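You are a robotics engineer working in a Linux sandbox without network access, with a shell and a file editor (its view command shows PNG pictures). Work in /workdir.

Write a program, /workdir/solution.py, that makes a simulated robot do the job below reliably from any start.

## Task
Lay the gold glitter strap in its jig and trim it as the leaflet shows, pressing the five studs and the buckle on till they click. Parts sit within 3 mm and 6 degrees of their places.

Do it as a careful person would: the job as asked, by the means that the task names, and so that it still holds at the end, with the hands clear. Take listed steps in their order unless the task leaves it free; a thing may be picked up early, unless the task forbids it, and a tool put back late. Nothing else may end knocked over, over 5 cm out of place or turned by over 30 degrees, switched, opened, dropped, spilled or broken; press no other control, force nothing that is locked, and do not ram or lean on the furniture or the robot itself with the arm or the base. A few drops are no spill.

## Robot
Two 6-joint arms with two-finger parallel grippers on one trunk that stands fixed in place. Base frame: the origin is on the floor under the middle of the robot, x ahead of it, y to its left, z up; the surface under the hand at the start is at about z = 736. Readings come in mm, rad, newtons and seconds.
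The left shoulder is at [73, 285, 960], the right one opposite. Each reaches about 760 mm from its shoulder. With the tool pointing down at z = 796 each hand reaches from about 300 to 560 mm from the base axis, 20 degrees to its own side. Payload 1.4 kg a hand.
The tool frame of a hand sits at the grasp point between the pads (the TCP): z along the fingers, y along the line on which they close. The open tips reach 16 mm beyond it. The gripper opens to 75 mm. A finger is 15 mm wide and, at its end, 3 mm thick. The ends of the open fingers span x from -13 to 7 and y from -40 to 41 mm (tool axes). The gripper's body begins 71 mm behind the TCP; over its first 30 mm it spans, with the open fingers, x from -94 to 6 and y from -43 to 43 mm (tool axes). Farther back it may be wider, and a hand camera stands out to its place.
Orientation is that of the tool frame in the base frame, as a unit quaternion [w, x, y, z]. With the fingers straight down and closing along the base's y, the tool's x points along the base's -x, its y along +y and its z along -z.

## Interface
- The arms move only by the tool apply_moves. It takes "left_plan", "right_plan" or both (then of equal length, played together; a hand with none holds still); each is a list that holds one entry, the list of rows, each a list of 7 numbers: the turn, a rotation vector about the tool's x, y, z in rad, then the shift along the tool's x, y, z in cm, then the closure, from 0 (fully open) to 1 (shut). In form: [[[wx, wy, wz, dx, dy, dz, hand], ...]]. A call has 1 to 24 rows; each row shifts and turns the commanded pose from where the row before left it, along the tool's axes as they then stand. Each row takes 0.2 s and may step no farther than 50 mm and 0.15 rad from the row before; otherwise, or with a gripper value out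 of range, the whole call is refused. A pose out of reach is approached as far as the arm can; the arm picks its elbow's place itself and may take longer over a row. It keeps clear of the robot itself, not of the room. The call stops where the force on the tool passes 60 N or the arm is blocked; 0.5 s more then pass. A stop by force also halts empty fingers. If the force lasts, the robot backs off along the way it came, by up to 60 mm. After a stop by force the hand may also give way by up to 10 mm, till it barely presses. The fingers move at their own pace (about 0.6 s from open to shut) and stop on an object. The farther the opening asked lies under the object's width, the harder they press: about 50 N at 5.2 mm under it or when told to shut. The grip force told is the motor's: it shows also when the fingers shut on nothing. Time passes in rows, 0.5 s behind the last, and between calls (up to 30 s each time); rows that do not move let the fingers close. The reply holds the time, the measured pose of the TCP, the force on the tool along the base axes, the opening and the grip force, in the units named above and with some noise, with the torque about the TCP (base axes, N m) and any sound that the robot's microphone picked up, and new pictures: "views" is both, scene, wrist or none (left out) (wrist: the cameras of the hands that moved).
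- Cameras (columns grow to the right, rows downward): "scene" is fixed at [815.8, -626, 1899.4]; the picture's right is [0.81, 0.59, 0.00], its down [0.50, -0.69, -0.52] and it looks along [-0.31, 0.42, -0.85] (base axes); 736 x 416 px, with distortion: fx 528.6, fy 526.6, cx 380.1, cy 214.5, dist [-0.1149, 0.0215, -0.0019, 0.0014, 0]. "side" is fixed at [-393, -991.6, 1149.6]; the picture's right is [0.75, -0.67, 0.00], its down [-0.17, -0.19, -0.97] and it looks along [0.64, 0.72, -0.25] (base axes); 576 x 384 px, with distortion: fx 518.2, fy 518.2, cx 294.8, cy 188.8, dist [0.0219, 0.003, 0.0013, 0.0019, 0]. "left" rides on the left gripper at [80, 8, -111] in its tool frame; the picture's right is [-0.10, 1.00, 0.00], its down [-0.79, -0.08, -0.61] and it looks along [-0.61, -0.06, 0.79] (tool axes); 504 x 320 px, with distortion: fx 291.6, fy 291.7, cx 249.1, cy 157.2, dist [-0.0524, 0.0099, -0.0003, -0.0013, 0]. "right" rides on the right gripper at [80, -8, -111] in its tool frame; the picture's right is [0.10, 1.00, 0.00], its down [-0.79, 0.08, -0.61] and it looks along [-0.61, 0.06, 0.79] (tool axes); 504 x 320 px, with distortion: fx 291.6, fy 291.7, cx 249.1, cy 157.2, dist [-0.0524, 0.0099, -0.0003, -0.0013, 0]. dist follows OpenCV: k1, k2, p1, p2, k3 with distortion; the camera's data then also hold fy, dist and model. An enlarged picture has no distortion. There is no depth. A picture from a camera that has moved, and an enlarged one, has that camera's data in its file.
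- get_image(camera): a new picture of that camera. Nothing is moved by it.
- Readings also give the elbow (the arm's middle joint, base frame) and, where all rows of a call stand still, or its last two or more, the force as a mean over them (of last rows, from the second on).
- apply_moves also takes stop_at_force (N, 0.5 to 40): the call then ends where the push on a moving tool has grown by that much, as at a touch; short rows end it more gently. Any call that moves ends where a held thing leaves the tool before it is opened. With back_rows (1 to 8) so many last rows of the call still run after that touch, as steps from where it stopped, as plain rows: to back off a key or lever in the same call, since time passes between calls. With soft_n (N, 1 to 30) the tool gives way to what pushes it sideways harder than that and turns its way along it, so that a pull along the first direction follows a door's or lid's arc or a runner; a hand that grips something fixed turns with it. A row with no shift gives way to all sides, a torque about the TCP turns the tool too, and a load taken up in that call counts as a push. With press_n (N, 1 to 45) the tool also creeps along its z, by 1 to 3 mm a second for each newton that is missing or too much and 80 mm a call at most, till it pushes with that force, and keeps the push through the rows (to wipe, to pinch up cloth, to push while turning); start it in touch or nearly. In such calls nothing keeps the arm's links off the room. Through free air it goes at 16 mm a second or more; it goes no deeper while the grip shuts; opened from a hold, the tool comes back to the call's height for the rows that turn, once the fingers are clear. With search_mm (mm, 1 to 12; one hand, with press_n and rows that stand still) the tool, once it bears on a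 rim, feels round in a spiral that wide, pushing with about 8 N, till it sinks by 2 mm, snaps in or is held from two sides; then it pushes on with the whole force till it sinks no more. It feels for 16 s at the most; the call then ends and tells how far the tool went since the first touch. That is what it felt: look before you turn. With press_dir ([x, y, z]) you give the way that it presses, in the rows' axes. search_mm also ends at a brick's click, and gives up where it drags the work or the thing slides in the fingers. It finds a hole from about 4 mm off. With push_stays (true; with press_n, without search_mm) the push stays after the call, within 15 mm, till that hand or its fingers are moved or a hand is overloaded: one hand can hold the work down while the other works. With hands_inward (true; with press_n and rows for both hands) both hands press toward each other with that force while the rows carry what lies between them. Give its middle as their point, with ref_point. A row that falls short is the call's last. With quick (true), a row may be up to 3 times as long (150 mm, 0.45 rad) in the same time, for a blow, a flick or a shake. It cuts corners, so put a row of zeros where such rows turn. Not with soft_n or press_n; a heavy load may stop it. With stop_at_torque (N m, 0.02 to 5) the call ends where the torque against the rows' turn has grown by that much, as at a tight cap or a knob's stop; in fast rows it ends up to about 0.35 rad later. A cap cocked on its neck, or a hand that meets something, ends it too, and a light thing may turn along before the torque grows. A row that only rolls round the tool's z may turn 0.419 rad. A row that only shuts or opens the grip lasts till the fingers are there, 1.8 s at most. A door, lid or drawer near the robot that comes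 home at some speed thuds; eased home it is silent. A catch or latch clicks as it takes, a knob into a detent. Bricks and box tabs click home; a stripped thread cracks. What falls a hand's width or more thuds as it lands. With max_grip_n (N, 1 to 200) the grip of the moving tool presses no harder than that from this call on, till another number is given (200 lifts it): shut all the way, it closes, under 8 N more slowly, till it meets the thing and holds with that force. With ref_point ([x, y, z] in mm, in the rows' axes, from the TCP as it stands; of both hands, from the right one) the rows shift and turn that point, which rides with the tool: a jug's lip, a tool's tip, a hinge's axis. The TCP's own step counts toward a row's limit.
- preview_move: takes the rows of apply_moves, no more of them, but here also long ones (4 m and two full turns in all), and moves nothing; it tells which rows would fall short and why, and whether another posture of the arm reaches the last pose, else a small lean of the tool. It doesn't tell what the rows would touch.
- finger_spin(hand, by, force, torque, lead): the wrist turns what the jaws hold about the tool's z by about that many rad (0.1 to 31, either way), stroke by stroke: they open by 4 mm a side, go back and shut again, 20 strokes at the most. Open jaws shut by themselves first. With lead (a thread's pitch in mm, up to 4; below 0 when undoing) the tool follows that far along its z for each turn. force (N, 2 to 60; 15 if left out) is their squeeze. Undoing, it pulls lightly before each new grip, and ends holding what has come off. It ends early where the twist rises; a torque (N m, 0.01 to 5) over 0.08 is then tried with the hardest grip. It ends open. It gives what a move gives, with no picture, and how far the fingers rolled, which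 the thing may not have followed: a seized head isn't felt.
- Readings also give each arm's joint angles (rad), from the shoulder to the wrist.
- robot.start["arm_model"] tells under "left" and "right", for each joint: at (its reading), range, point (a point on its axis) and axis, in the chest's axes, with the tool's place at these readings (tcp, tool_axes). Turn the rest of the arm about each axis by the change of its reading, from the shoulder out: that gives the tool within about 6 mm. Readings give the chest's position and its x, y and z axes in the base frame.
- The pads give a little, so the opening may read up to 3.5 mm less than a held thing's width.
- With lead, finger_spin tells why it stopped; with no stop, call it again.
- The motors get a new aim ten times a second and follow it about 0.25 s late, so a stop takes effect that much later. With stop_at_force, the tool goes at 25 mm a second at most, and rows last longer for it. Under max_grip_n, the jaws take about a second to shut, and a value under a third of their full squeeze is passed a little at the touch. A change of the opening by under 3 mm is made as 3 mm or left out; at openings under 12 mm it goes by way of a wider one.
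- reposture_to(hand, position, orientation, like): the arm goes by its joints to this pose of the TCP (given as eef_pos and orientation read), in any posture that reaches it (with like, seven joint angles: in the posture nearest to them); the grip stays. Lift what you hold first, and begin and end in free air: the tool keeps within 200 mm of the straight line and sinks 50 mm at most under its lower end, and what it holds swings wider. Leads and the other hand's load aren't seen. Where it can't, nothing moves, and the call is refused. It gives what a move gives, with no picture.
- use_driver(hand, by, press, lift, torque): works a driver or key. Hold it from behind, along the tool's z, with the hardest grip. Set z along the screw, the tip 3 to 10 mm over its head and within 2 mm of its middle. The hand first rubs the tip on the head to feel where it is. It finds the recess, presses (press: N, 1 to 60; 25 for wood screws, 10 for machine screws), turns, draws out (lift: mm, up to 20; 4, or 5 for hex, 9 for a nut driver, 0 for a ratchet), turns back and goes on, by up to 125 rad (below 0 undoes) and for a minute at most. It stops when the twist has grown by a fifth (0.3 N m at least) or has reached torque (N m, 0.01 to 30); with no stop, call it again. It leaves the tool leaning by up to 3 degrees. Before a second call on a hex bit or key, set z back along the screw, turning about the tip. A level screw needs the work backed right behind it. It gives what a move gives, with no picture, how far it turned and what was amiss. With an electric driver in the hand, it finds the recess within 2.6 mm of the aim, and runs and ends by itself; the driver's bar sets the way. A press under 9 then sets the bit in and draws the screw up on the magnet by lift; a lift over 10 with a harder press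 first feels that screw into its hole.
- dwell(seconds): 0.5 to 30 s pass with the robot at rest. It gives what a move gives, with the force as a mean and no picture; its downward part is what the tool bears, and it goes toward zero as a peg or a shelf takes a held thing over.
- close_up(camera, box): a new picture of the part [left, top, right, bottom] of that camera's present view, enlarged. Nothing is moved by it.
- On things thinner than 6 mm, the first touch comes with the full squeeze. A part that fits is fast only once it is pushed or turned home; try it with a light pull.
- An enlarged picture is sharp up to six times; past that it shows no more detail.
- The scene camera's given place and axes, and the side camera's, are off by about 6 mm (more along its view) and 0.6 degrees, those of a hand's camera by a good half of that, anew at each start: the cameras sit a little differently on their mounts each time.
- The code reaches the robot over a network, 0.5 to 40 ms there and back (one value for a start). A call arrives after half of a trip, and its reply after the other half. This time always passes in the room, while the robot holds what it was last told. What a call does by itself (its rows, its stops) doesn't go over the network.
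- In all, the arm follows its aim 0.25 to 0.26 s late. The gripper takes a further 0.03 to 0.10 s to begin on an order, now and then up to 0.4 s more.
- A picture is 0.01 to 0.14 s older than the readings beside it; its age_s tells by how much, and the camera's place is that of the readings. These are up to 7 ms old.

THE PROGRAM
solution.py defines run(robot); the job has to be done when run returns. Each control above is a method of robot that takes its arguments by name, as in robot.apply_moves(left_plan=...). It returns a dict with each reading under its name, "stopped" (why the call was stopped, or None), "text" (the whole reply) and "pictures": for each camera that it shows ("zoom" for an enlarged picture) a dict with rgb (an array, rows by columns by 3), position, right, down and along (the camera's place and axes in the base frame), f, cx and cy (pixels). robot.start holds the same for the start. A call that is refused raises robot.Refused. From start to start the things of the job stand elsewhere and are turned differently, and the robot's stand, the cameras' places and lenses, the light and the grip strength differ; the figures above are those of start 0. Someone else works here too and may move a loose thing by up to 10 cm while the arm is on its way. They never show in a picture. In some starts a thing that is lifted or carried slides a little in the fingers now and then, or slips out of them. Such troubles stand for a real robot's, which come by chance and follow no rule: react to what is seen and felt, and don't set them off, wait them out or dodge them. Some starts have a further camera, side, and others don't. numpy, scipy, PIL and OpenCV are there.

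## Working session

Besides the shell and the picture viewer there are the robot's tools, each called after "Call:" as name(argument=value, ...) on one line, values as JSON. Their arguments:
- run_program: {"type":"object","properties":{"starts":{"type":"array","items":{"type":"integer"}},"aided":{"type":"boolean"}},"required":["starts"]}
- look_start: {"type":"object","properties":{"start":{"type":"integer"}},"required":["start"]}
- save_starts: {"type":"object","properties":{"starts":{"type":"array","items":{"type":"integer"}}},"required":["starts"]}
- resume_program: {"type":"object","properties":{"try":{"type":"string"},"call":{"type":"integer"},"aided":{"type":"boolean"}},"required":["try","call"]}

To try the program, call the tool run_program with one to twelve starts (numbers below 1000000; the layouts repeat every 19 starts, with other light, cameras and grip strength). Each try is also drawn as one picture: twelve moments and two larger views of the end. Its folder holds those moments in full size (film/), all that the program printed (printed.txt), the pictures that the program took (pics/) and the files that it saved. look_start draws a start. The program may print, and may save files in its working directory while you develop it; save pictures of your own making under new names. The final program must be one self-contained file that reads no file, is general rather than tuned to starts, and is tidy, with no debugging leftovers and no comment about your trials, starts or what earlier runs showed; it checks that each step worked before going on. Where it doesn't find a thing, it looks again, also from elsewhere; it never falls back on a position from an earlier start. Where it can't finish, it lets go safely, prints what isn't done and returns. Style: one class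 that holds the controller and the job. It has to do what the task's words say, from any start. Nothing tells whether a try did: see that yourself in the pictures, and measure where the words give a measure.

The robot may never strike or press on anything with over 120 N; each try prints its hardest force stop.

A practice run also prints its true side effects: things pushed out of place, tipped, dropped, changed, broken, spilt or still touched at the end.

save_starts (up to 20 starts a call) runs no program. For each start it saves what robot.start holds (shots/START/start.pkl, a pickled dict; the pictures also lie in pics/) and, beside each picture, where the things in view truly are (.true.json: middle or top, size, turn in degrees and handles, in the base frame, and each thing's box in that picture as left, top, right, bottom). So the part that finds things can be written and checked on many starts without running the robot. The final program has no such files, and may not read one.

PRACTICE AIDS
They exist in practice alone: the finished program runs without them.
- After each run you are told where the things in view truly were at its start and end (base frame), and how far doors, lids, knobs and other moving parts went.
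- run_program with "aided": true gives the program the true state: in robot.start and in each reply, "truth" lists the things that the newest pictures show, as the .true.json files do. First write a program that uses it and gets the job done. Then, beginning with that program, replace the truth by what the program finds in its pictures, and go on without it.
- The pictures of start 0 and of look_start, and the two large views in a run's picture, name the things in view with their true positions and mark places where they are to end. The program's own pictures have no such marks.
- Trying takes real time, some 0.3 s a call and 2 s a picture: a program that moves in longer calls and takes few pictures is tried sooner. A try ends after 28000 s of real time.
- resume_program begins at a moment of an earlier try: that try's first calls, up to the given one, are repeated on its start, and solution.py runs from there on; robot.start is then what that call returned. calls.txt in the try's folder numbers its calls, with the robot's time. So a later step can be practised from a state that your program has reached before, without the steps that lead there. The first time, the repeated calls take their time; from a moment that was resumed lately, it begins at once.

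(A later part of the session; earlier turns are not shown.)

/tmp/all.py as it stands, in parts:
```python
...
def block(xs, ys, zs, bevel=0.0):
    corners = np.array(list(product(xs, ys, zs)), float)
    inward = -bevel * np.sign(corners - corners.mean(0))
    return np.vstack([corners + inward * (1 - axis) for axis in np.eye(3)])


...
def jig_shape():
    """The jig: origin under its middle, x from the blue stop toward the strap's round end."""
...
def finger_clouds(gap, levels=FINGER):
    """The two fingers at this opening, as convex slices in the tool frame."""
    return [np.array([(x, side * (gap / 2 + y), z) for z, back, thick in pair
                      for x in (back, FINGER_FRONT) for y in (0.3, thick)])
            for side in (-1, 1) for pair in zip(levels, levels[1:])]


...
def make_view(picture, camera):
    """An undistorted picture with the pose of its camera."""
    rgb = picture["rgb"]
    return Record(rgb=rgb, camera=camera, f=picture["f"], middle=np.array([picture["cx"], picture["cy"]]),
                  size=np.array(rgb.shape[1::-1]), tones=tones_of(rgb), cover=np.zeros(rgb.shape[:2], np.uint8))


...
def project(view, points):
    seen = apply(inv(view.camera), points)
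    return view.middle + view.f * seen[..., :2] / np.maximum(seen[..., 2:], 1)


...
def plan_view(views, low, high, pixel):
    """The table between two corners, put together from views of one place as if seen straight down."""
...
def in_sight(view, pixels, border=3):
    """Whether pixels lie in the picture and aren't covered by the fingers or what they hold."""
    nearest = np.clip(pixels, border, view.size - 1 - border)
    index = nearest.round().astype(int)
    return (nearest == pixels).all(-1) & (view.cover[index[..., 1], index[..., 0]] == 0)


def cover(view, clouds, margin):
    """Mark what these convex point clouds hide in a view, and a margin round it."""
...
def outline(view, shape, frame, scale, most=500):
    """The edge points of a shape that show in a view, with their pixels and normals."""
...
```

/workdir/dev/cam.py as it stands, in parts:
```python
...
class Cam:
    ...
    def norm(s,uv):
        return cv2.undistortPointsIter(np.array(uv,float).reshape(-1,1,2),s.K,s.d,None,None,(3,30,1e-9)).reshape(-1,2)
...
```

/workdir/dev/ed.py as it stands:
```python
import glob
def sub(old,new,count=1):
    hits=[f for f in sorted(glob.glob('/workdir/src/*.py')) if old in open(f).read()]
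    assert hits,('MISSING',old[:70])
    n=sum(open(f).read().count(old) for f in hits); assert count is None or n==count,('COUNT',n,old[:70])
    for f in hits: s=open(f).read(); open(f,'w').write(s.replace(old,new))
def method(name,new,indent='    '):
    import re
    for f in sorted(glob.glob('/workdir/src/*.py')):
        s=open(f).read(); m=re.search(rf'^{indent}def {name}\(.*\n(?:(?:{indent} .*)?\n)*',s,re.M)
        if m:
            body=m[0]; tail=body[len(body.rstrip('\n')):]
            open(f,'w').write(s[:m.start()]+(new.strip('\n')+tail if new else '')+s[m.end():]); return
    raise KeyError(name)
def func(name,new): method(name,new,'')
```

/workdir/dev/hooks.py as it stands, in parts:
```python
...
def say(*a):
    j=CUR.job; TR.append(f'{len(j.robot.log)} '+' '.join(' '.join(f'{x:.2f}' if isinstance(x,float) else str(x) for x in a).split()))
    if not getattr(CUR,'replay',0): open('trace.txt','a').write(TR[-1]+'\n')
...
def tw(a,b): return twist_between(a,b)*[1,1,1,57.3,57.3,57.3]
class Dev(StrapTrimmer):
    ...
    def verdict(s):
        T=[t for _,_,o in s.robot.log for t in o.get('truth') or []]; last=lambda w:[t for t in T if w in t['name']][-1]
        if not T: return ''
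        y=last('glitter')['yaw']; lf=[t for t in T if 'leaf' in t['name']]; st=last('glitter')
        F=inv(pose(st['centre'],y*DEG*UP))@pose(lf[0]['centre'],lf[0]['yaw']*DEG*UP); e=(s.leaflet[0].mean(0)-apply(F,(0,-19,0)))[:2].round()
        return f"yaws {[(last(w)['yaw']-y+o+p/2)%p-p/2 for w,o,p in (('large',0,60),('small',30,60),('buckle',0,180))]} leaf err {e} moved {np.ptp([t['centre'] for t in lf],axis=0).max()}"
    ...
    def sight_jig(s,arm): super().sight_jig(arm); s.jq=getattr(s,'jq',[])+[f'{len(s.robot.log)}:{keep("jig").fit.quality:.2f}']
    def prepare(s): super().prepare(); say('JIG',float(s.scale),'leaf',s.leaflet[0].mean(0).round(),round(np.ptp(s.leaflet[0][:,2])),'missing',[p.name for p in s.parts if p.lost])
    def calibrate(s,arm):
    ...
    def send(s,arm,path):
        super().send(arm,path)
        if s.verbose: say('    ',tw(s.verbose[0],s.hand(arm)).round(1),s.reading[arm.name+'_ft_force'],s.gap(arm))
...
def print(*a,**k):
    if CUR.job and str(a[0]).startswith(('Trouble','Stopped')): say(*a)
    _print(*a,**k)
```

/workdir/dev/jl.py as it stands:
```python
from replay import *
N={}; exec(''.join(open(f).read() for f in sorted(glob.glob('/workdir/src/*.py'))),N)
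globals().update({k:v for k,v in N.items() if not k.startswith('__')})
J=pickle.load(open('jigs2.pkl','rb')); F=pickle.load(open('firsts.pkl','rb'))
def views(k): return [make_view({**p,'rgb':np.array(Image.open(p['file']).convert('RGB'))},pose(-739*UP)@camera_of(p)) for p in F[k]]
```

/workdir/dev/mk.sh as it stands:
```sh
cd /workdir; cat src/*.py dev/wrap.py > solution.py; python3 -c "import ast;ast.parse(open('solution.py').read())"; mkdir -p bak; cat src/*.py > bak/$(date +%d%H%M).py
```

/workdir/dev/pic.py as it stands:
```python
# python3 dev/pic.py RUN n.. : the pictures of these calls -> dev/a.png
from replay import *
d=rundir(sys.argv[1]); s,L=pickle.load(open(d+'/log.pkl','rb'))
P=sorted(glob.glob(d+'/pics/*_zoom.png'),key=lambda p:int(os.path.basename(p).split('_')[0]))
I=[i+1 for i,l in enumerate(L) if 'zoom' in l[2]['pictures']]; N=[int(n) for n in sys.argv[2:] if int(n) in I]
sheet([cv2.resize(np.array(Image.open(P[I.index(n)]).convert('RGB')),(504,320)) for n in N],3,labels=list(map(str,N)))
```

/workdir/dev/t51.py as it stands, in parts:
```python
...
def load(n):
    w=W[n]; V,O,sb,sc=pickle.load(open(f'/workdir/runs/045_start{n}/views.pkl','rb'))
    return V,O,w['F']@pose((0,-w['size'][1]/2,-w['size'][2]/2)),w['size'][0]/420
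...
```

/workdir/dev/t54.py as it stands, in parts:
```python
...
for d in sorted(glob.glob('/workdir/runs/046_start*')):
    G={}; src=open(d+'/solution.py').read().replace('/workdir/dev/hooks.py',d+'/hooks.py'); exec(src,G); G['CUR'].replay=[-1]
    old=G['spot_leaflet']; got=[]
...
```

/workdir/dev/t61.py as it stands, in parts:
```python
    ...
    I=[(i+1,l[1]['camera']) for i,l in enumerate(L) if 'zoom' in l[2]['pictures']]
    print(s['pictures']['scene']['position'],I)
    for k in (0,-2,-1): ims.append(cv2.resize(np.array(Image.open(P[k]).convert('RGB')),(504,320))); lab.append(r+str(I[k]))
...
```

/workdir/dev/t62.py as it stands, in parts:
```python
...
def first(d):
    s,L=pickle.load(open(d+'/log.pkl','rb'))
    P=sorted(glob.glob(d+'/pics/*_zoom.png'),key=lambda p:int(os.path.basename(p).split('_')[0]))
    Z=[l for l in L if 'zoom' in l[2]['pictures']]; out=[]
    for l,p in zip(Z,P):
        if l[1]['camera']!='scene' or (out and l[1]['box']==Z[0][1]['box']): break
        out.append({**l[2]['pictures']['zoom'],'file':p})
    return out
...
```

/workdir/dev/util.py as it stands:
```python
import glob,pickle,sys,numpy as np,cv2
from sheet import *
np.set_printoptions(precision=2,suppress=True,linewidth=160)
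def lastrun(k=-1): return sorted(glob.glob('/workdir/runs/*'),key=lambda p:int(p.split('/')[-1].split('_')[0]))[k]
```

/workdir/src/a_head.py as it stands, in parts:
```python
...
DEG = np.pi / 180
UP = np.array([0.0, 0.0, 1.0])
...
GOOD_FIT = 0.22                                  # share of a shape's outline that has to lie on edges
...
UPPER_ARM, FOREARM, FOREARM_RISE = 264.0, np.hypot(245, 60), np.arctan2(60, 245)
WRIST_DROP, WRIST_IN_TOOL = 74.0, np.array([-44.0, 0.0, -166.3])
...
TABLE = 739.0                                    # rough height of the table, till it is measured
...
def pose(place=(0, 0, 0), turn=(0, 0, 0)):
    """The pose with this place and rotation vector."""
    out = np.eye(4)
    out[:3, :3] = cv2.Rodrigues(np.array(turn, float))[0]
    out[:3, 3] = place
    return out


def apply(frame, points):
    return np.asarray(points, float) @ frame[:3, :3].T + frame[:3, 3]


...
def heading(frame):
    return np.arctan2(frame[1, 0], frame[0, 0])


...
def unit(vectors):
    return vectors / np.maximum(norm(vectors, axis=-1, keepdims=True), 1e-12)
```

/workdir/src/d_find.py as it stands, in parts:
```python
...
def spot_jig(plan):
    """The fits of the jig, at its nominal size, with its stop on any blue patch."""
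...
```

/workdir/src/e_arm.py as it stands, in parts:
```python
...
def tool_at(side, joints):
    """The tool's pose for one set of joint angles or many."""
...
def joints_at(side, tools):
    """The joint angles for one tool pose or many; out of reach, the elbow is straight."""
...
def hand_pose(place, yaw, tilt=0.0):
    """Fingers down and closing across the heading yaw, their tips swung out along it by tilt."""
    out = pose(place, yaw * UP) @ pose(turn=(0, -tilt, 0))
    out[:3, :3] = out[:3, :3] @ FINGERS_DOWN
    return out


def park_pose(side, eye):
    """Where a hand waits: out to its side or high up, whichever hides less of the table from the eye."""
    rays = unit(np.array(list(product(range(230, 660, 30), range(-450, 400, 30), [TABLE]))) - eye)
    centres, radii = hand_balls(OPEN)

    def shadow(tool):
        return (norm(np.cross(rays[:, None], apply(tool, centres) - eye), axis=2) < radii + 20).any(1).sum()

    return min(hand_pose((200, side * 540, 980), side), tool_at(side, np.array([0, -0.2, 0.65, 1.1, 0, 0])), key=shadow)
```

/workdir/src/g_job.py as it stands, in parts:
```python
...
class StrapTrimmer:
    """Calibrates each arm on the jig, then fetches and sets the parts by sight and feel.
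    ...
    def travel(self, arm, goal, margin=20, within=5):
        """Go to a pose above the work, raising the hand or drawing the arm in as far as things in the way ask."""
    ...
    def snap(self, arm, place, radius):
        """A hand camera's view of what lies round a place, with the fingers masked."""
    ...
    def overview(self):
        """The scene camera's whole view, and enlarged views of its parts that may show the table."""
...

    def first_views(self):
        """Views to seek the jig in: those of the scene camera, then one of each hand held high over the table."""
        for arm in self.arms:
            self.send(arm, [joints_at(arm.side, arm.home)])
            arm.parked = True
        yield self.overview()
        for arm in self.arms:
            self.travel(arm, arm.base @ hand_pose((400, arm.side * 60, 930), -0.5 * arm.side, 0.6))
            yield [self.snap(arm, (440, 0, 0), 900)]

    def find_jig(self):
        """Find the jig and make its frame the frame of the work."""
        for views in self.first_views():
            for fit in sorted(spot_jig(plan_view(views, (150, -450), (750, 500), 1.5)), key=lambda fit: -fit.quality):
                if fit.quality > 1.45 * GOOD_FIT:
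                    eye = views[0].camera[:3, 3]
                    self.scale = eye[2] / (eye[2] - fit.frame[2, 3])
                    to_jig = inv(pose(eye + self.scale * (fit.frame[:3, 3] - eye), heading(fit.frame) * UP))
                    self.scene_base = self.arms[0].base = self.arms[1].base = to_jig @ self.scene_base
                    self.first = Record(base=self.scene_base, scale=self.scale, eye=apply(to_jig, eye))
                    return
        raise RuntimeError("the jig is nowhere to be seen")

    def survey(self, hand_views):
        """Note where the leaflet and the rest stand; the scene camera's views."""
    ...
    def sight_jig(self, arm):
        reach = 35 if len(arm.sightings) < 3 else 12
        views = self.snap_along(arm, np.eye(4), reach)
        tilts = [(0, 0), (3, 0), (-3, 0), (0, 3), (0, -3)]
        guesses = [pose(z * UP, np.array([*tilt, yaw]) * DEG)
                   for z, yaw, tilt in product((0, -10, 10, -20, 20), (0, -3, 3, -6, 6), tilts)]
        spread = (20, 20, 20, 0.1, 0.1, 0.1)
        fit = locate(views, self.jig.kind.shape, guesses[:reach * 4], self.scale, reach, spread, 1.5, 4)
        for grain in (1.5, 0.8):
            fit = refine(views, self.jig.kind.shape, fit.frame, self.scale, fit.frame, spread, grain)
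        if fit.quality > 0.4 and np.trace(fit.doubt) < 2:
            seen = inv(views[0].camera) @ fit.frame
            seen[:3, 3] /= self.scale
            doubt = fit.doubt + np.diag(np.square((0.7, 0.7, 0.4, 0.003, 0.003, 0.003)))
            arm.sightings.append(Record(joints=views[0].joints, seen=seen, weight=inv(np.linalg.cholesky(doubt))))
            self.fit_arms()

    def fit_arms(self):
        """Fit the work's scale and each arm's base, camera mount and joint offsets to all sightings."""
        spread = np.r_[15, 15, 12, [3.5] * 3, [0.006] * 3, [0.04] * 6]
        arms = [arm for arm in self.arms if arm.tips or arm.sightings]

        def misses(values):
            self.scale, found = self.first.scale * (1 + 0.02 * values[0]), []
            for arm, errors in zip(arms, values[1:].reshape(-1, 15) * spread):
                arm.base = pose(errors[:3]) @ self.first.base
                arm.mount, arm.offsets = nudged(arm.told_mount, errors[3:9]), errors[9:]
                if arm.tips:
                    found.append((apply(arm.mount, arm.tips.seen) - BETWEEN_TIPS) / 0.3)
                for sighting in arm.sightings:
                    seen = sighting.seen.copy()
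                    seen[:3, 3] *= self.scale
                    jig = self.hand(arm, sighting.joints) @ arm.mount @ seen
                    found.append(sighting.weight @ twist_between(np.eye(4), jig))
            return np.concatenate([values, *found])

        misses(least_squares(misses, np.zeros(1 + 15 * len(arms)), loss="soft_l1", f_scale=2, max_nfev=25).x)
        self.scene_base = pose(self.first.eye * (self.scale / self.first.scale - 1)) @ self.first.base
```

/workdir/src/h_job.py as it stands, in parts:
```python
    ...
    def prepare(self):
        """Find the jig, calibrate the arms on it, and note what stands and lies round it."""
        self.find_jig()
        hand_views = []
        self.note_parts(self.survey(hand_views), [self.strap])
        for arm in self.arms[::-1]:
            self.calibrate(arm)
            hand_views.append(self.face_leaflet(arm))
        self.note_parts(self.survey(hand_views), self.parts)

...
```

```bash
cd /workdir/dev && python3 - <<'EOF'
from ed import *
func('park_pose','''
def park_pose(side, eye):
    """Where a hand waits: out to its side or high up, wherever its arm hides less of the table from the eye."""
    rays = unit(np.array(list(product(range(260, 630, 30), range(-420, 370, 30), [TABLE]))) - eye)

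    def shadow(tool):
        swing, shoulder = joints_at(side, tool)[:2]
        upper_arm = pose((60, side * 300, 960), swing * UP) @ pose((20, 0, 0), (0, shoulder, 0))
        corners = [*apply(upper_arm, [0 * UP, UPPER_ARM * UP]), *apply(tool, [WRIST_IN_TOOL - WRIST_DROP * UP, UP])]
        centres = np.vstack(list(map(np.linspace, corners, corners[1:])))
        return (norm(np.cross(rays[:, None], centres - eye), axis=2) < 65).any(1).sum()

    return min(hand_pose((200, side * 540, 980), side), tool_at(side, np.array([0, -0.2, 0.65, 1.1, 0, 0])), key=shadow)
''')
sub("""            for fit in sorted(spot_jig(plan_view(views, (150, -450), (750, 500), 1.5)), key=lambda fit: -fit.quality):
                if fit.quality > 1.45 * GOOD_FIT:
""","""            for fit in sorted(spot_jig(plan_view(views, (150, -450), (750, 500), 1.5)), key=lambda fit: -fit.quality):
                if fit.quality * fit.share ** 0.5 > 1.45 * GOOD_FIT:
""")
EOF
cat > t65.py <<'EOF'
from jl import *
import re
src=open('/workdir/src/e_arm.py').read(); M=dict(N); exec(src.replace('return min(hand_pose','return list(map(shadow,(hand_pose').replace(', key=shadow)',')))'),M)
for k in F:
    eye=np.array(F[k][0]['position']); r=[list(map(int,M['park_pose'](s,eye))) for s in (1,-1)]
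    if max(min(x) for x in r)>12: print(k,eye.round(),r)
print(joints_at(1,hand_pose((200,540,980),1)))
EOF
python3 t65.py
```

```text
47 [ -13.  762. 1328.] [[224, 21], [0, 0]]
8 [  -8. -706. 1327.] [[0, 0], [238, 18]]
69 [ -30.  666. 1339.] [[246, 47], [0, 0]]
82 [-102. -746. 1052.] [[0, 0], [75, 50]]
113 [-280.  437. 1460.] [[115, 146], [0, 0]]
[ 1.04  0.19  1.62  1.33  0.   -0.04]
```

```bash
cd /workdir/dev && cat > t66.py <<'EOF'
from jl import *
s,L=pickle.load(open('/workdir/runs/049_start113/log.pkl','rb'))
class R: start=s
job=StrapTrimmer(R); shape=jig_shape()
def share(arm,tool,jig):
    v=make_view(dict(rgb=np.zeros((320,504,3),np.uint8),f=280,cx=252,cy=160),tool@arm.mount)
    cover(v,[apply(tool,c) for c in finger_clouds(75)+[block((-94,6),(-75,75),(-85,-66))]],5)
    return outline(v,shape,jig,1).share*in_sight(v,project(v,apply(jig,[(-122,0,26)])),20)[0]
JJ=[]
for k in range(19): j=J[k][0].copy(); j[2,3]=739; JJ.append(j)
for out,z,tilt in product((200,250,300),(960,1020),(0,-.2)):
    rows=[];ok=True
    for arm in job.arms:
        for sw in (-.9,-.6,-.3):
            tool=pose((60,arm.side*300,z),arm.side*sw*UP)@hand_pose((out,0,0),0,tilt); q=joints_at(arm.side,tool)
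            rows.append([share(arm,tool,j) for j in JJ])
    S=np.sort(rows,0); print(out,z,tilt,q.round(2),'best',S[-1].min().round(2),'second',S[-2].min().round(2),'per view',(np.array(rows)>.65).sum(1))
EOF
python3 t66.py
```

```text
200 960 0 [ 0.3  -0.1   2.    1.24  0.   -0.  ] best 0.46 second 0.0 per view [3 3 3 6 1 0]
200 960 -0.2 [0.3  0.08 1.88 1.39 0.   0.  ] best 0.0 second 0.0 per view [0 3 0 0 0 0]
200 1020 0 [ 0.3  -0.1   1.76  1.48  0.   -0.  ] best 0.6 second 0.0 per view [ 3 12  6  6  6  3]
200 1020 -0.2 [0.3  0.07 1.64 1.62 0.   0.  ] best 0.34 second 0.0 per view [2 4 3 2 0 0]
250 960 0 [0.3  0.09 1.81 1.24 0.   0.  ] best 0.59 second 0.0 per view [ 6 11  3  5  5  4]
250 960 -0.2 [ 0.3   0.27  1.65  1.42  0.   -0.  ] best 0.0 second 0.0 per view [2 2 1 3 0 0]
250 1020 0 [0.3  0.09 1.57 1.48 0.   0.  ] best 0.66 second 0.0 per view [ 7 11 10  8  6  5]
250 1020 -0.2 [ 0.3   0.27  1.41  1.66  0.   -0.  ] best 0.46 second 0.0 per view [3 4 4 5 2 1]
300 960 0 [0.3  0.28 1.59 1.28 0.   0.  ] best 0.0 second 0.0 per view [ 6 10  7  7  6  3]
300 960 -0.2 [ 0.3   0.47  1.38  1.49  0.   -0.  ] best 0.0 second 0.0 per view [6 7 3 5 3 3]
300 1020 0 [0.3  0.29 1.33 1.52 0.   0.  ] best 0.71 second 0.56 per view [ 9 11 10 11  6  6]
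300 1020 -0.2 [ 0.3   0.49  1.1   1.75  0.   -0.  ] best 0.62 second 0.0 per view [ 6 10  5  5  5  5]
```

```bash
cd /workdir/dev && sed -i '/^for out,z,tilt/,$d' t66.py && cat >> t66.py <<'EOF'
from itertools import combinations
rng=np.random.default_rng(0)
JJ+= [pose((rng.uniform(340,530),rng.uniform(-140,210),739),rng.uniform(-105,-65)*DEG*UP) for _ in range(11)]
C=[];S=[]
for x,y,yaw in product((250,310,370,420),(40,130,220,310),(-.3,-.7,-1.1,-1.5)):
    tools=[hand_pose((x,a.side*y,1000),a.side*yaw) for a in job.arms]; q=joints_at(1,tools[0])
    if q[3]>1.52: continue
    C.append((x,y,yaw)); S.append([[share(a,t,j) for j in JJ] for a,t in zip(job.arms,tools)])
S=np.array(S); print(len(C))
for n in (2,3):
    R_=[]
    for c in combinations(range(len(C)),n):
        s=np.sort(np.vstack(S[list(c)]),0); R_.append((s[-1].min()+np.sort(s[-2])[:4].mean()+s[-1].mean(),[C[i] for i in c],s[-1].min().round(2),s[-1].mean().round(2),np.sort(s[-2])[:4]))
    for r in sorted(R_,key=lambda r:-r[0])[:3]: print(*r[1:])
EOF
python3 t66.py
```

```text
41
[(250, 220, -0.3), (420, 310, -1.5)] 0.75 0.92 [0.   0.   0.43 0.52]
[(310, 310, -0.3), (420, 310, -1.5)] 0.63 0.91 [0.   0.3  0.46 0.47]
[(250, 310, -0.3), (420, 310, -1.5)] 0.63 0.91 [0.   0.32 0.35 0.41]
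[(250, 310, -1.1), (370, 220, -1.1), (370, 310, -1.1)] 0.87 0.97 [0.54 0.7  0.74 0.78]
[(310, 310, -0.3), (370, 220, -1.1), (370, 310, -1.1)] 0.87 0.96 [0.47 0.65 0.74 0.78]
[(310, 130, -0.3), (420, 310, -1.1), (420, 310, -1.5)] 0.89 0.98 [0.59 0.59 0.63 0.64]
```

```bash
cd /workdir/dev && python3 - <<'EOF'
from ed import *
method('first_views','''
    def first_views(self):
        """Views to seek the jig in: those of the scene camera, then those of each hand held high over the table."""
        for arm in self.arms:
            self.send(arm, [joints_at(arm.side, arm.home)])
            arm.parked = True
        yield self.overview()
        for arm, (x, y) in product(self.arms, ((370, 220), (370, 310), (250, 310))):
            self.travel(arm, arm.base @ hand_pose((x, arm.side * y, 1000), -1.1 * arm.side), within=60)
            yield [self.snap(arm, (440, 0, 0), 900)]
''')
method('find_jig','''
    def find_jig(self):
        """Find the jig and make its frame the frame of the work; a hand's camera gives that only roughly."""
        for count, views in enumerate(self.first_views()):
            for fit in sorted(spot_jig(plan_view(views, (150, -450), (750, 500), 1.5)), key=lambda fit: -fit.quality):
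                if fit.quality * fit.share ** 0.5 > 1.45 * GOOD_FIT:
                    eye, rough = views[0].camera[:3, 3], count > 0
                    self.scale = eye[2] / (eye[2] - fit.frame[2, 3])
                    to_jig = inv(pose(eye + self.scale * (fit.frame[:3, 3] - eye), heading(fit.frame) * UP))
                    self.scene_base = self.arms[0].base = self.arms[1].base = to_jig @ self.scene_base
                    self.first = Record(base=self.scene_base, scale=self.scale, eye=apply(to_jig, eye), rough=rough)
                    return
        raise RuntimeError("the jig is nowhere to be seen")
''')
sub("reach = 35 if len(arm.sightings) < 3 else 12","reach = 35 + 25 * self.first.rough if len(arm.sightings) < 3 else 12")
sub('''        arms = [arm for arm in self.arms if arm.tips or arm.sightings]
''','''        first, arms = self.first, [arm for arm in self.arms if arm.tips or arm.sightings]
''')
sub('''            self.scale, found = self.first.scale * (1 + 0.02 * values[0]), []
            for arm, errors in zip(arms, values[1:].reshape(-1, 15) * spread):
                arm.base = pose(errors[:3]) @ self.first.base
''','''            self.scale, found = first.scale * (1 + (0.06 if first.rough else 0.02) * values[0]), []
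            self.scene_base = pose(30 * first.rough * values[1:4], 0.05 * first.rough * values[4] * UP) @ first.base
            for arm, errors in zip(arms, values[5:].reshape(-1, 15) * spread):
                arm.base = pose(errors[:3]) @ self.scene_base
''')
sub('''np.zeros(1 + 15 * len(arms)), loss="soft_l1", f_scale=2, max_nfev=25).x)
        self.scene_base = pose(self.first.eye * (self.scale / self.first.scale - 1)) @ self.first.base
''','''np.zeros(5 + 15 * len(arms)), loss="soft_l1", f_scale=2, max_nfev=25).x)
        if not first.rough:
            self.scene_base = pose(first.eye * (self.scale / first.scale - 1)) @ first.base
''')
h=open('hooks.py').read()
h=h.replace("        if not T: return ''\n","        if not T or not s.leaflet: return ''\n")
h=h.replace("    def prepare(s):","""    def first_views(s):
        for i,v in enumerate(super().first_views()):
            if i: s.brief.append('HAND')
            elif FORCE:
                for w in v: w.rgb=w.rgb*0
            yield v
    def prepare(s):""")
h=h.replace("say('JIG',float(s.scale),","say('JIG',float(s.scale),float(s.first.scale),tw(s.first.base,s.scene_base).round(1),")
open('hooks.py','w').write('FORCE=1\n'+h)
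EOF
cd ..; awk 'length>120' src/*.py; sh dev/mk.sh
```

```text
(no output)
```

Call:
run_program(starts=[113,110,114,115,116,117,118,119], aided=true)

```text
start 113: the program ran to its end; ended at 943 s after 628 calls; force stops 0; side effects: none; picture: runs/050_start113/film.png
truly, at the start (base frame, mm): glitter strap middle [291.0, 285.0, 747.0], turned -49.0 degrees; large petal ring middle [479.0, -38.0, 734.0], turned -147.0 degrees; small petal ring middle [495.0, -215.0, 734.0], turned -95.0 degrees; yellow bead stud middle [382.0, -105.0, 737.0], turned 54.0 degrees; teal jewel stud middle [345.0, -9.0, 737.0], turned -26.0 degrees; teal jewel stud middle [308.0, -280.0, 737.0], turned -106.0 degrees; red jewel stud middle [266.0, -15.0, 737.0], turned 22.0 degrees; red jewel stud middle [282.0, -53.0, 737.0], turned -170.0 degrees; trim buckle middle [251.0, 108.0, 734.0], turned -136.0 degrees; strap leaflet middle [601.0, 132.0, 870.0], turned -78.0 degrees
truly, at the end (base frame, mm): glitter strap middle [399.0, 35.0, 765.0], turned -77.0 degrees; large petal ring middle [403.0, 21.0, 761.0], turned -137.0 degrees; small petal ring middle [402.0, 21.0, 769.0], turned -107.0 degrees; yellow bead stud middle [402.0, 21.0, 779.0], turned -139.0 degrees; teal jewel stud middle [393.0, 60.0, 763.0], turned 33.0 degrees; teal jewel stud middle [411.0, -17.0, 763.0], turned -96.0 degrees; red jewel stud middle [388.0, 83.0, 763.0], turned 162.0 degrees; red jewel stud middle [417.0, -40.0, 763.0], turned -159.0 degrees; trim buckle middle [379.0, 119.0, 761.0], turned -77.0 degrees
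Done: the strap lies in its jig with all its trims on.
HAND FIND [0l p2 [1r p2 [2r p1 [3l p1 snap F20 [4l p3 snap F19 [5r p2 snap F29 [6l p2 snap F26 [7r p1 snap F23 [8l [8l p1 snap F35 BACK yaws [0.0, 0.0, 0.0] leaf err [-1.  3.] moved 0.0 | real 767 cpu 94

start 110: the program ran to its end; ended at 1192 s after 727 calls; force stops 0; side effects: none; picture: runs/050_start110/film.png
truly, at the start (base frame, mm): glitter strap middle [309.0, 80.0, 761.0], turned -40.0 degrees; large petal ring middle [545.0, -160.0, 740.0], turned -138.0 degrees; small petal ring middle [382.0, -157.0, 740.0], turned 126.0 degrees; yellow bead stud middle [315.0, 57.0, 743.0], turned -46.0 degrees; teal jewel stud middle [480.0, -125.0, 743.0], turned -148.0 degrees; teal jewel stud middle [475.0, -207.0, 743.0], turned 4.0 degrees; red jewel stud middle [570.0, -63.0, 743.0], turned 126.0 degrees; red jewel stud middle [454.0, -252.0, 743.0], turned 16.0 degrees; trim buckle middle [479.0, 124.0, 740.0], turned -147.0 degrees; strap leaflet middle [561.0, 283.0, 860.0], turned -54.0 degrees
truly, at the end (base frame, mm): glitter strap middle [403.0, 94.0, 774.0], turned -57.0 degrees; large petal ring middle [412.0, 80.0, 769.0], turned -117.0 degrees; small petal ring middle [411.0, 82.0, 778.0], turned 153.0 degrees; yellow bead stud middle [314.0, 57.0, 743.0], turned -46.0 degrees; teal jewel stud middle [480.0, -125.0, 743.0], turned -148.0 degrees; teal jewel stud middle [475.0, -207.0, 743.0], turned 4.0 degrees; red jewel stud middle [570.0, -63.0, 743.0], turned 126.0 degrees; red jewel stud middle [454.0, -252.0, 743.0], turned 16.0 degrees; trim buckle middle [479.0, 124.0, 740.0], turned -147.0 degrees
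Stopped: the yellow stud can't be set. Not done: yellow stud, first teal stud, second teal stud, first red stud, second red stud, buckle
HAND HAND [0l [0l p1 FIND [1r p1 [2r p1 [3l [3l FIND [3l [3l FIND [3l [3l FIND [3l [3l FIND [3l [3l FIND [3l [3l FIND [3l [3l FIND [3l [3l FIND [3l [3l FIND [3l [3l FIND [3l [3l FIND [3l [3l FIND [3l [3l FIND [3l [3l FIND [3l [3l FIND [3l [3l FIND [3l [3l FIND [3l [3l FIND [3l [3l FIND [3l [3l FIND BACK yaws [0.0, 0.0, -90.0] leaf err [-24.  -3.] moved 0.0 | real 866 cpu 143

start 114: the program ran to its end; ended at 956 s after 704 calls; force stops 0; side effects: none; picture: runs/050_start114/film.png
truly, at the start (base frame, mm): glitter strap middle [456.0, 164.0, 766.0], turned -51.0 degrees; large petal ring middle [585.0, -230.0, 740.0], turned -120.0 degrees; small petal ring middle [369.0, -210.0, 740.0], turned -180.0 degrees; yellow bead stud middle [401.0, -350.0, 742.0], turned 142.0 degrees; teal jewel stud middle [313.0, -299.0, 742.0], turned 145.0 degrees; teal jewel stud middle [369.0, -416.0, 742.0], turned 88.0 degrees; red jewel stud middle [472.0, -377.0, 742.0], turned -174.0 degrees; red jewel stud middle [583.0, -356.0, 742.0], turned 6.0 degrees; trim buckle middle [418.0, -104.0, 740.0], turned -54.0 degrees
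truly, at the end (base frame, mm): glitter strap middle [503.0, -69.0, 773.0], turned -98.0 degrees; large petal ring middle [501.0, -84.0, 768.0], turned 82.0 degrees; small petal ring middle [501.0, -84.0, 777.0], turned 172.0 degrees; yellow bead stud middle [501.0, -84.0, 788.0], turned -28.0 degrees; teal jewel stud middle [507.0, -42.0, 771.0], turned -154.0 degrees; teal jewel stud middle [495.0, -126.0, 771.0], turned 79.0 degrees; red jewel stud middle [492.0, -151.0, 771.0], turned 168.0 degrees; red jewel stud middle [511.0, -17.0, 771.0], turned 97.0 degrees; trim buckle middle [517.0, 23.0, 768.0], turned -98.0 degrees
Done: the strap lies in its jig with all its trims on.
HAND HAND HAND HAND [0l [0r p1 [1r [1r p2 BAD1 [2r p10 [3r slid p3 snap F21 [4r p1 snap F34 [5r p2 snap F28 [6r p1 snap F39 [7r p1 snap F28 [8r [8l p2 snap F35 BACK yaws [0.0, 0.0, 0.0] leaf err [ 2. -1.] moved 0.0 | real 825 cpu 92

start 115: the program ran to its end; ended at 2426 s after 1314 calls; force stops 0; side effects: none; picture: runs/050_start115/film.png
truly, at the start (base frame, mm): glitter strap middle [439.0, 232.0, 768.0], turned 64.0 degrees; large petal ring middle [599.0, 191.0, 752.0], turned 150.0 degrees; small petal ring middle [546.0, 14.0, 752.0], turned 59.0 degrees; yellow bead stud middle [397.0, 51.0, 755.0], turned 139.0 degrees; teal jewel stud middle [307.0, -104.0, 755.0], turned 139.0 degrees; teal jewel stud middle [601.0, -16.0, 755.0], turned 151.0 degrees; red jewel stud middle [426.0, -132.0, 755.0], turned 47.0 degrees; red jewel stud middle [626.0, 90.0, 755.0], turned 167.0 degrees; trim buckle middle [399.0, -58.0, 752.0], turned 13.0 degrees; strap leaflet middle [762.0, 112.0, 879.0], turned -100.0 degrees
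truly, at the end (base frame, mm): glitter strap middle [519.0, 204.0, 785.0], turned -100.0 degrees; large petal ring middle [516.0, 190.0, 780.0], turned 80.0 degrees; small petal ring middle [546.0, 14.0, 752.0], turned 59.0 degrees; yellow bead stud middle [397.0, 51.0, 755.0], turned 139.0 degrees; teal jewel stud middle [307.0, -104.0, 755.0], turned 139.0 degrees; teal jewel stud middle [601.0, -16.0, 755.0], turned 151.0 degrees; red jewel stud middle [426.0, -132.0, 755.0], turned 47.0 degrees; red jewel stud middle [626.0, 90.0, 755.0], turned 167.0 degrees; trim buckle middle [399.0, -58.0, 752.0], turned 13.0 degrees
Trouble with the small pink ring: something keeps the hand from its place
Stopped: the small pink ring can't be set. Not done: small pink ring, yellow stud, first teal stud, second teal stud, first red stud, second red stud, buckle
HAND HAND HAND [0l [0l p1 [1l p2 [2l FIND [2l FIND [2l BACK [2l FIND [2l FIND [2l FIND [2l FIND [2l FIND [2l FIND [2l FIND [2l FIND [2l FIND [2l FIND [2l FIND [2l FIND [2l FIND [2l FIND [2l FIND [2l FIND [2l FIND [2l FIND [2l FIND [2l FIND [2l FIND [2l FIND [2l FIND [2l FIND [2l FIND [2l FIND [2l FIND [2l BACK yaws [0.0, 9.0, -67.0] leaf err [ 13. -12.] moved 0.0 | real 1461 cpu 153

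start 116: the program ran to its end; ended at 1042 s after 748 calls; force stops 0; side effects: none; picture: runs/050_start116/film.png
truly, at the start (base frame, mm): glitter strap middle [412.0, 291.0, 768.0], turned 168.0 degrees; large petal ring middle [398.0, 100.0, 750.0], turned -150.0 degrees; small petal ring middle [469.0, -270.0, 750.0], turned -167.0 degrees; yellow bead stud middle [659.0, -161.0, 753.0], turned 168.0 degrees; teal jewel stud middle [329.0, 37.0, 753.0], turned -37.0 degrees; teal jewel stud middle [566.0, -164.0, 753.0], turned 95.0 degrees; red jewel stud middle [367.0, -110.0, 753.0], turned 21.0 degrees; red jewel stud middle [318.0, -25.0, 753.0], turned 158.0 degrees; trim buckle middle [480.0, -144.0, 750.0], turned -70.0 degrees; strap leaflet middle [710.0, 194.0, 873.0], turned -92.0 degrees
truly, at the end (base frame, mm): glitter strap middle [497.0, 87.0, 782.0], turned -93.0 degrees; large petal ring middle [497.0, 74.0, 777.0], turned 145.0 degrees; small petal ring middle [497.0, 73.0, 785.0], turned -124.0 degrees; yellow bead stud middle [497.0, 73.0, 795.0], turned 174.0 degrees; teal jewel stud middle [495.0, 34.0, 779.0], turned -169.0 degrees; teal jewel stud middle [499.0, 112.0, 779.0], turned -45.0 degrees; red jewel stud middle [494.0, 10.0, 779.0], turned -172.0 degrees; red jewel stud middle [500.0, 136.0, 779.0], turned 2.0 degrees; trim buckle middle [502.0, 174.0, 777.0], turned 88.0 degrees
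Done: the strap lies in its jig with all its trims on.
HAND [0l [0l p1 [1l p2 [2r [2l p1 [3r [3l p2 snap F40 [4r [4l p2 snap F37 [5l p1 snap F39 [6l p1 snap F33 [7l p2 F51 snap TOP43 BAD7 [8r [8l p1 snap F21 BAD2 BACK yaws [-2.0, -1.0, 1.0] leaf err [4. 5.] moved 0.0 | real 922 cpu 96

start 117: the program ran to its end; ended at 852 s after 632 calls; force stops 0; side effects: none; picture: runs/050_start117/film.png
truly, at the start (base frame, mm): glitter strap middle [460.0, 139.0, 769.0], turned 65.0 degrees; large petal ring middle [389.0, -112.0, 748.0], turned -125.0 degrees; small petal ring middle [561.0, -252.0, 748.0], turned -132.0 degrees; yellow bead stud middle [331.0, -64.0, 751.0], turned -168.0 degrees; teal jewel stud middle [543.0, -143.0, 751.0], turned -68.0 degrees; teal jewel stud middle [369.0, -471.0, 751.0], turned -167.0 degrees; red jewel stud middle [514.0, -482.0, 751.0], turned -16.0 degrees; red jewel stud middle [486.0, -444.0, 751.0], turned 34.0 degrees; trim buckle middle [536.0, -368.0, 748.0], turned -62.0 degrees; strap leaflet middle [727.0, -197.0, 882.0], turned -97.0 degrees
truly, at the end (base frame, mm): glitter strap middle [487.0, -131.0, 778.0], turned -96.0 degrees; large petal ring middle [486.0, -144.0, 774.0], turned 144.0 degrees; small petal ring middle [486.0, -144.0, 781.0], turned 53.0 degrees; yellow bead stud middle [485.0, -144.0, 792.0], turned -158.0 degrees; teal jewel stud middle [481.0, -182.0, 776.0], turned -47.0 degrees; teal jewel stud middle [489.0, -107.0, 776.0], turned -128.0 degrees; red jewel stud middle [479.0, -204.0, 776.0], turned -145.0 degrees; red jewel stud middle [491.0, -84.0, 776.0], turned 87.0 degrees; trim buckle middle [495.0, -48.0, 774.0], turned 84.0 degrees
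Trouble with the strap: the strap isn't seen in the hand
Trouble with the strap: the strap isn't seen in the hand
Done: the strap lies in its jig with all its trims on.
HAND [0r [0r BACK BACK [0r p1 [1r p5 [2r p1 [3r p1 snap F28 [4r p4 snap F21 [5r [5r p4 snap F21 [6r p1 snap F22 [7r p1 snap F30 [8r p5 snap F21 BACK yaws [0.0, -1.0, 0.0] leaf err [1. 7.] moved 0.0 | real 757 cpu 91

start 118: the program ran to its end; ended at 933 s after 665 calls; force stops 0; side effects: none; picture: runs/050_start118/film.png
truly, at the start (base frame, mm): glitter strap middle [434.0, 359.0, 756.0], turned -146.0 degrees; large petal ring middle [304.0, -239.0, 746.0], turned 162.0 degrees; small petal ring middle [327.0, -178.0, 746.0], turned -168.0 degrees; yellow bead stud middle [516.0, -98.0, 748.0], turned 180.0 degrees; teal jewel stud middle [449.0, -235.0, 748.0], turned 131.0 degrees; teal jewel stud middle [281.0, -87.0, 748.0], turned 23.0 degrees; red jewel stud middle [390.0, -223.0, 748.0], turned 31.0 degrees; red jewel stud middle [606.0, -328.0, 748.0], turned -168.0 degrees; trim buckle middle [512.0, -283.0, 746.0], turned -164.0 degrees; strap leaflet middle [680.0, -28.0, 873.0], turned -104.0 degrees
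truly, at the end (base frame, mm): glitter strap middle [446.0, 28.0, 778.0], turned -101.0 degrees; large petal ring middle [443.0, 14.0, 773.0], turned -41.0 degrees; small petal ring middle [443.0, 15.0, 782.0], turned -12.0 degrees; yellow bead stud middle [443.0, 14.0, 793.0], turned -159.0 degrees; teal jewel stud middle [435.0, -26.0, 776.0], turned -127.0 degrees; teal jewel stud middle [451.0, 55.0, 776.0], turned 126.0 degrees; red jewel stud middle [430.0, -51.0, 776.0], turned -151.0 degrees; red jewel stud middle [456.0, 79.0, 776.0], turned -115.0 degrees; trim buckle middle [464.0, 117.0, 773.0], turned -102.0 degrees
Done: the strap lies in its jig with all its trims on.
HAND [0l p1 [1r [1r p1 [2r p1 [3r snap p1 F3 [4l p1 snap F10 [5r p1 snap F20 [6r [6l snap p3 F7 [7r snap p2 F7 [8r [8l p1 snap F38 BACK yaws [0.0, -1.0, -1.0] leaf err [-6.  8.] moved 0.0 | real 753 cpu 85

start 119: the program ran to its end; ended at 753 s after 571 calls; force stops 0; side effects: none; picture: runs/050_start119/film.png
truly, at the start (base frame, mm): glitter strap middle [345.0, -100.0, 760.0], turned 81.0 degrees; large petal ring middle [399.0, -233.0, 746.0], turned 62.0 degrees; small petal ring middle [424.0, -78.0, 746.0], turned -60.0 degrees; yellow bead stud middle [372.0, -156.0, 748.0], turned 131.0 degrees; teal jewel stud middle [383.0, -121.0, 748.0], turned 57.0 degrees; teal jewel stud middle [479.0, -230.0, 748.0], turned -142.0 degrees; red jewel stud middle [524.0, -460.0, 748.0], turned -58.0 degrees; red jewel stud middle [555.0, -227.0, 748.0], turned -122.0 degrees; trim buckle middle [398.0, -16.0, 746.0], turned -14.0 degrees
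truly, at the end (base frame, mm): glitter strap middle [506.0, -68.0, 778.0], turned -86.0 degrees; large petal ring middle [507.0, -82.0, 774.0], turned 34.0 degrees; small petal ring middle [507.0, -82.0, 782.0], turned -56.0 degrees; yellow bead stud middle [507.0, -82.0, 793.0], turned -126.0 degrees; teal jewel stud middle [504.0, -41.0, 776.0], turned -55.0 degrees; teal jewel stud middle [510.0, -123.0, 776.0], turned -131.0 degrees; red jewel stud middle [512.0, -148.0, 776.0], turned 161.0 degrees; red jewel stud middle [502.0, -17.0, 776.0], turned -103.0 degrees; trim buckle middle [499.0, 22.0, 774.0], turned 94.0 degrees
Trouble with the yellow stud: the arm can't follow its path
Done: the strap lies in its jig with all its trims on.
HAND [0r p1 [1r p1 [2r p2 [3r p1 snap F29 BACK [4r p1 snap F28 [5r p1 snap F33 [6r p2 snap F38 [7r p1 snap F29 [8l p1 snap F40 BACK yaws [0.0, 0.0, 0.0] leaf err [-1.  4.] moved 0.0 | real 668 cpu 78
```

```bash
cd /workdir; grep -h JIG runs/050*/trace.txt | cut -c1-150; echo; grep -m1 "PLAN yellow" -A17 runs/050_start110/trace.txt | cut -c1-130; echo; head -2 runs/050_start115/trace.txt | cut -c1-200;  grep -m1 "PLAN small" -A16 runs/050_start115/trace.txt | cut -c1-130; echo; sed -n 4,24p runs/050_start117/trace.txt | cut -c1-130
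```

```text
119 JIG 1.08 1.08 [-19.3 -22.3 5.8 0. 0. -0.5] leaf [-95. 213. 127.] 254 missing ['yellow stud']
119 JIG 0.99 0.97 [ 5.9 16.5 10.2 0. 0. -1.3] leaf [-50. 203. 139.] 279 missing ['strap', 'buckle']
137 JIG 1.07 1.04 [ 6. -6.4 6.4 0. 0. 0. ] leaf [-129. 192. 139.] 278 missing []
134 JIG 1.03 0.96 [28.5 9.9 -4.6 0. 0. 3.8] leaf [ 61. 224. 127.] 255 missing []
113 JIG 0.99 0.98 [ 1.4 -18.9 -4.6 0. 0. -0.7] leaf [-114. 193. 127.] 254 missing []
133 JIG 0.95 0.90 [-16.9 -11.6 0.1 0. 0. 0. ] leaf [ 41. 234. 139.] 278 missing []
130 JIG 1.04 1.06 [ 2.7 0.9 1.4 0. 0. -1.5] leaf [ 4. 229. 131.] 263 missing []
127 JIG 1.03 0.99 [-3.3 -8.5 2.9 0. 0. 0.4] leaf [ -2. 218. 127.] 254 missing []

271 PLAN yellow stud left 0.00 tilt 0 at [ -37. -104. -1.] 0 halt None t 405.50
278 see q 0.69 [-0.4 -1.9 3.9 0.4 0.1 -0. ] sd 0.50
278 PLAN yellow stud left 0.00 tilt 0 at [-17. -98. 1.] 0 halt None t 430.90
283 see q 0.57 [ -0.4 -2.4 -10.7 -133.2 -27.5 -3. ] sd 0.50
283 FIND yellow stud
295 PLAN yellow stud left 0.00 tilt 0 at [ -37. -104. -1.] 0 halt None t 454.60
299 see q 0.69 [-0.4 -1.9 4.3 0.5 0.1 0. ] sd 0.50
299 PLAN yellow stud left 0.00 tilt 0 at [-17. -98. 1.] 0 halt None t 467.70
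304 see q 0.57 [ -0.4 -2.3 -10.6 -133. -28.1 -3.6] sd 0.50
304 FIND yellow stud
316 PLAN yellow stud left 0.00 tilt 0 at [ -37. -104. -1.] 0 halt None t 491.20
321 see q 0.67 [-0.3 -2.1 4.1 0.5 0.1 -0. ] sd 0.50
321 PLAN yellow stud left 0.00 tilt 0 at [-17. -97. 2.] 0 halt None t 505.20
326 see q 0.56 [ 6.5 -1.8 -6.3 -16.3 -88. 0.8] sd 0.50
326 FIND yellow stud
338 PLAN yellow stud left 0.00 tilt 0 at [ -37. -104. -1.] 0 halt None t 529.10
342 see q 0.69 [-0.2 -1.8 4. 0.4 0.1 0. ] sd 0.50
342 PLAN yellow stud left 0.00 tilt 0 at [-17. -98. 1.] 0 halt None t 542.10

78 CAL right scale 1.0306 off [ 1.6 0.3 0.2 -0.3 -1.3 -0.7] mount [-3.6 -3.1 3.1 -0. -0.2 -0. ] 38:0.37 42:0.33 47:0.37 50:0.56 54:0.45 58:0.64 62:0.59 66:0.64 70:0.61 74:0.55 78:0.59
120 CAL left scale 1.0322 off [ 0.7 -0.4 1.1 -2.5 2.1 -2.3] mount [-1.4 -0.3 -0.1 0. -0.1 -0.1] 91:0.55 95:0.47 99:0.53 103:0.73 107:0.51 112:0.53 116:0.62 120:0.63
268 PLAN small pink ring left 5.19 tilt 20 at [201. 46. 0.] 0 halt None t 389.10
273 FIND small pink ring
290 see q 0.58 [-1.7 -3.6 3.6 0.5 -0.6 -0.2] sd 0.70
290 PLAN small pink ring left 5.95 tilt 30 at [187. 57. 3.] 0 halt [ 0. -110.] t 426.80
293 FIND small pink ring
310 see q 0.65 [ 0.1 -0.3 0.4 0.2 0.2 -0.1] sd 0.30
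310 PLAN small pink ring left 5.66 tilt 20 at [187. 53. -2.] 1 halt None t 458.70
319 see q 0.56 [-0.2 -1.3 1.5 -0.1 -0.1 0.2] sd 0.30
321 see q 0.52 [-1.4 0.2 -0.1 -0.2 -0.1 0.1] sd 0.30
322 Trouble with the small pink ring: something keeps the hand from its place
322 BACKOFF
325 INSPECT strap
329 seat q 0.55 [-1.1 -0.1 0.9 0.2 -0.1 0.1] sd 0.10
331 see q 0.52 [ 0.9 -0.7 0.1 0.6 0.1 0.2] sd 0.10
331 -> 0 True [ 0.9 -0.7 0.1] 0.10
331 PLAN small pink ring left 6.04 tilt 30 at [186. 58. 3.] 1 halt [ 0. -110.] t 501.10
334 FIND small pink ring

133 PLAN strap right 8.99 tilt 40 at [-265. -74. 15.] 15 halt [160. -80.] t 246.00
138 see q 0.52 [-5.4 18.8 -0.2 0.5 0. 0.1] sd 0.80
138 PLAN strap right 9.88 tilt 47 at [-270. -55. 15.] 14 halt [280. -80.] t 270.10
142 see q 0.46 [ 0.4 0. 0.8 0.5 -0.2 0.1] sd 0.80
147 see q 0.53 [ 1.1 -0.3 -0.1 -0.3 -0.1 -0.1] sd 0.50
151 see q 0.55 [ 0.5 0.7 -0.3 0.1 -0. -0. ] sd 0.20
154 settle 3 [-0.8 0.4 -0.2 -0.1 0.5 0.3]
155 gap 3.60 53.30
158 load q 0.19 [-3.2 -3.1 -0.6 0. -0.1 -1.5] sd 0.50 alt 0.20
158 Trouble with the strap: the strap isn't seen in the hand
158 BACKOFF
163 load q 0.20 [ 1.5 -3.2 -2.6 0.4 -1.5 -1.9] sd 0.50 alt 0.13
163 Trouble with the strap: the strap isn't seen in the hand
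163 BACKOFF
174 PLAN strap right 0.60 tilt 10 at [285. -85. 8.] 3 halt None t 317.60
179 see q 0.15 [-2.9 7.7 -8.5 9.7 7.5 5. ] sd 0.40 NO
182 see q 0.69 [-0.3 -0. -0.2 -0.5 -0.6 0. ] sd 0.10
187 see q 0.66 [ 0.1 -0.3 0.2 -0. 0.1 0. ] sd 0.10
193 see q 0.64 [-1.2 0.5 -0.1 0.1 0.1 0.1] sd 0.10
196 settle 3 [ 0.5 0.7 0.2 0.6 -0.2 -0.1]
197 gap 3.60 52.90
```

```bash
cd /workdir/dev && python3 pic.py 050_start110 277 278 281 282 283 && cp a.png b.png && python3 pic.py 050_start115 272 289 292 309 333 && cp a.png c.png && python3 replay.py 050_start117 158 >/dev/null && python3 - <<'EOF'
import cv2,numpy as np
I=[cv2.imread(f) for f in ('b.png','c.png','a.png')]
W=max(i.shape[1] for i in I); S=np.vstack([np.pad(i,((0,0),(0,W-i.shape[1]),(0,0))) for i in I]); print(S.shape)
cv2.imwrite('a.png',cv2.resize(S,None,fx=.8,fy=.8,interpolation=cv2.INTER_AREA))
EOF
```

```text
(1599, 1512, 3)
```

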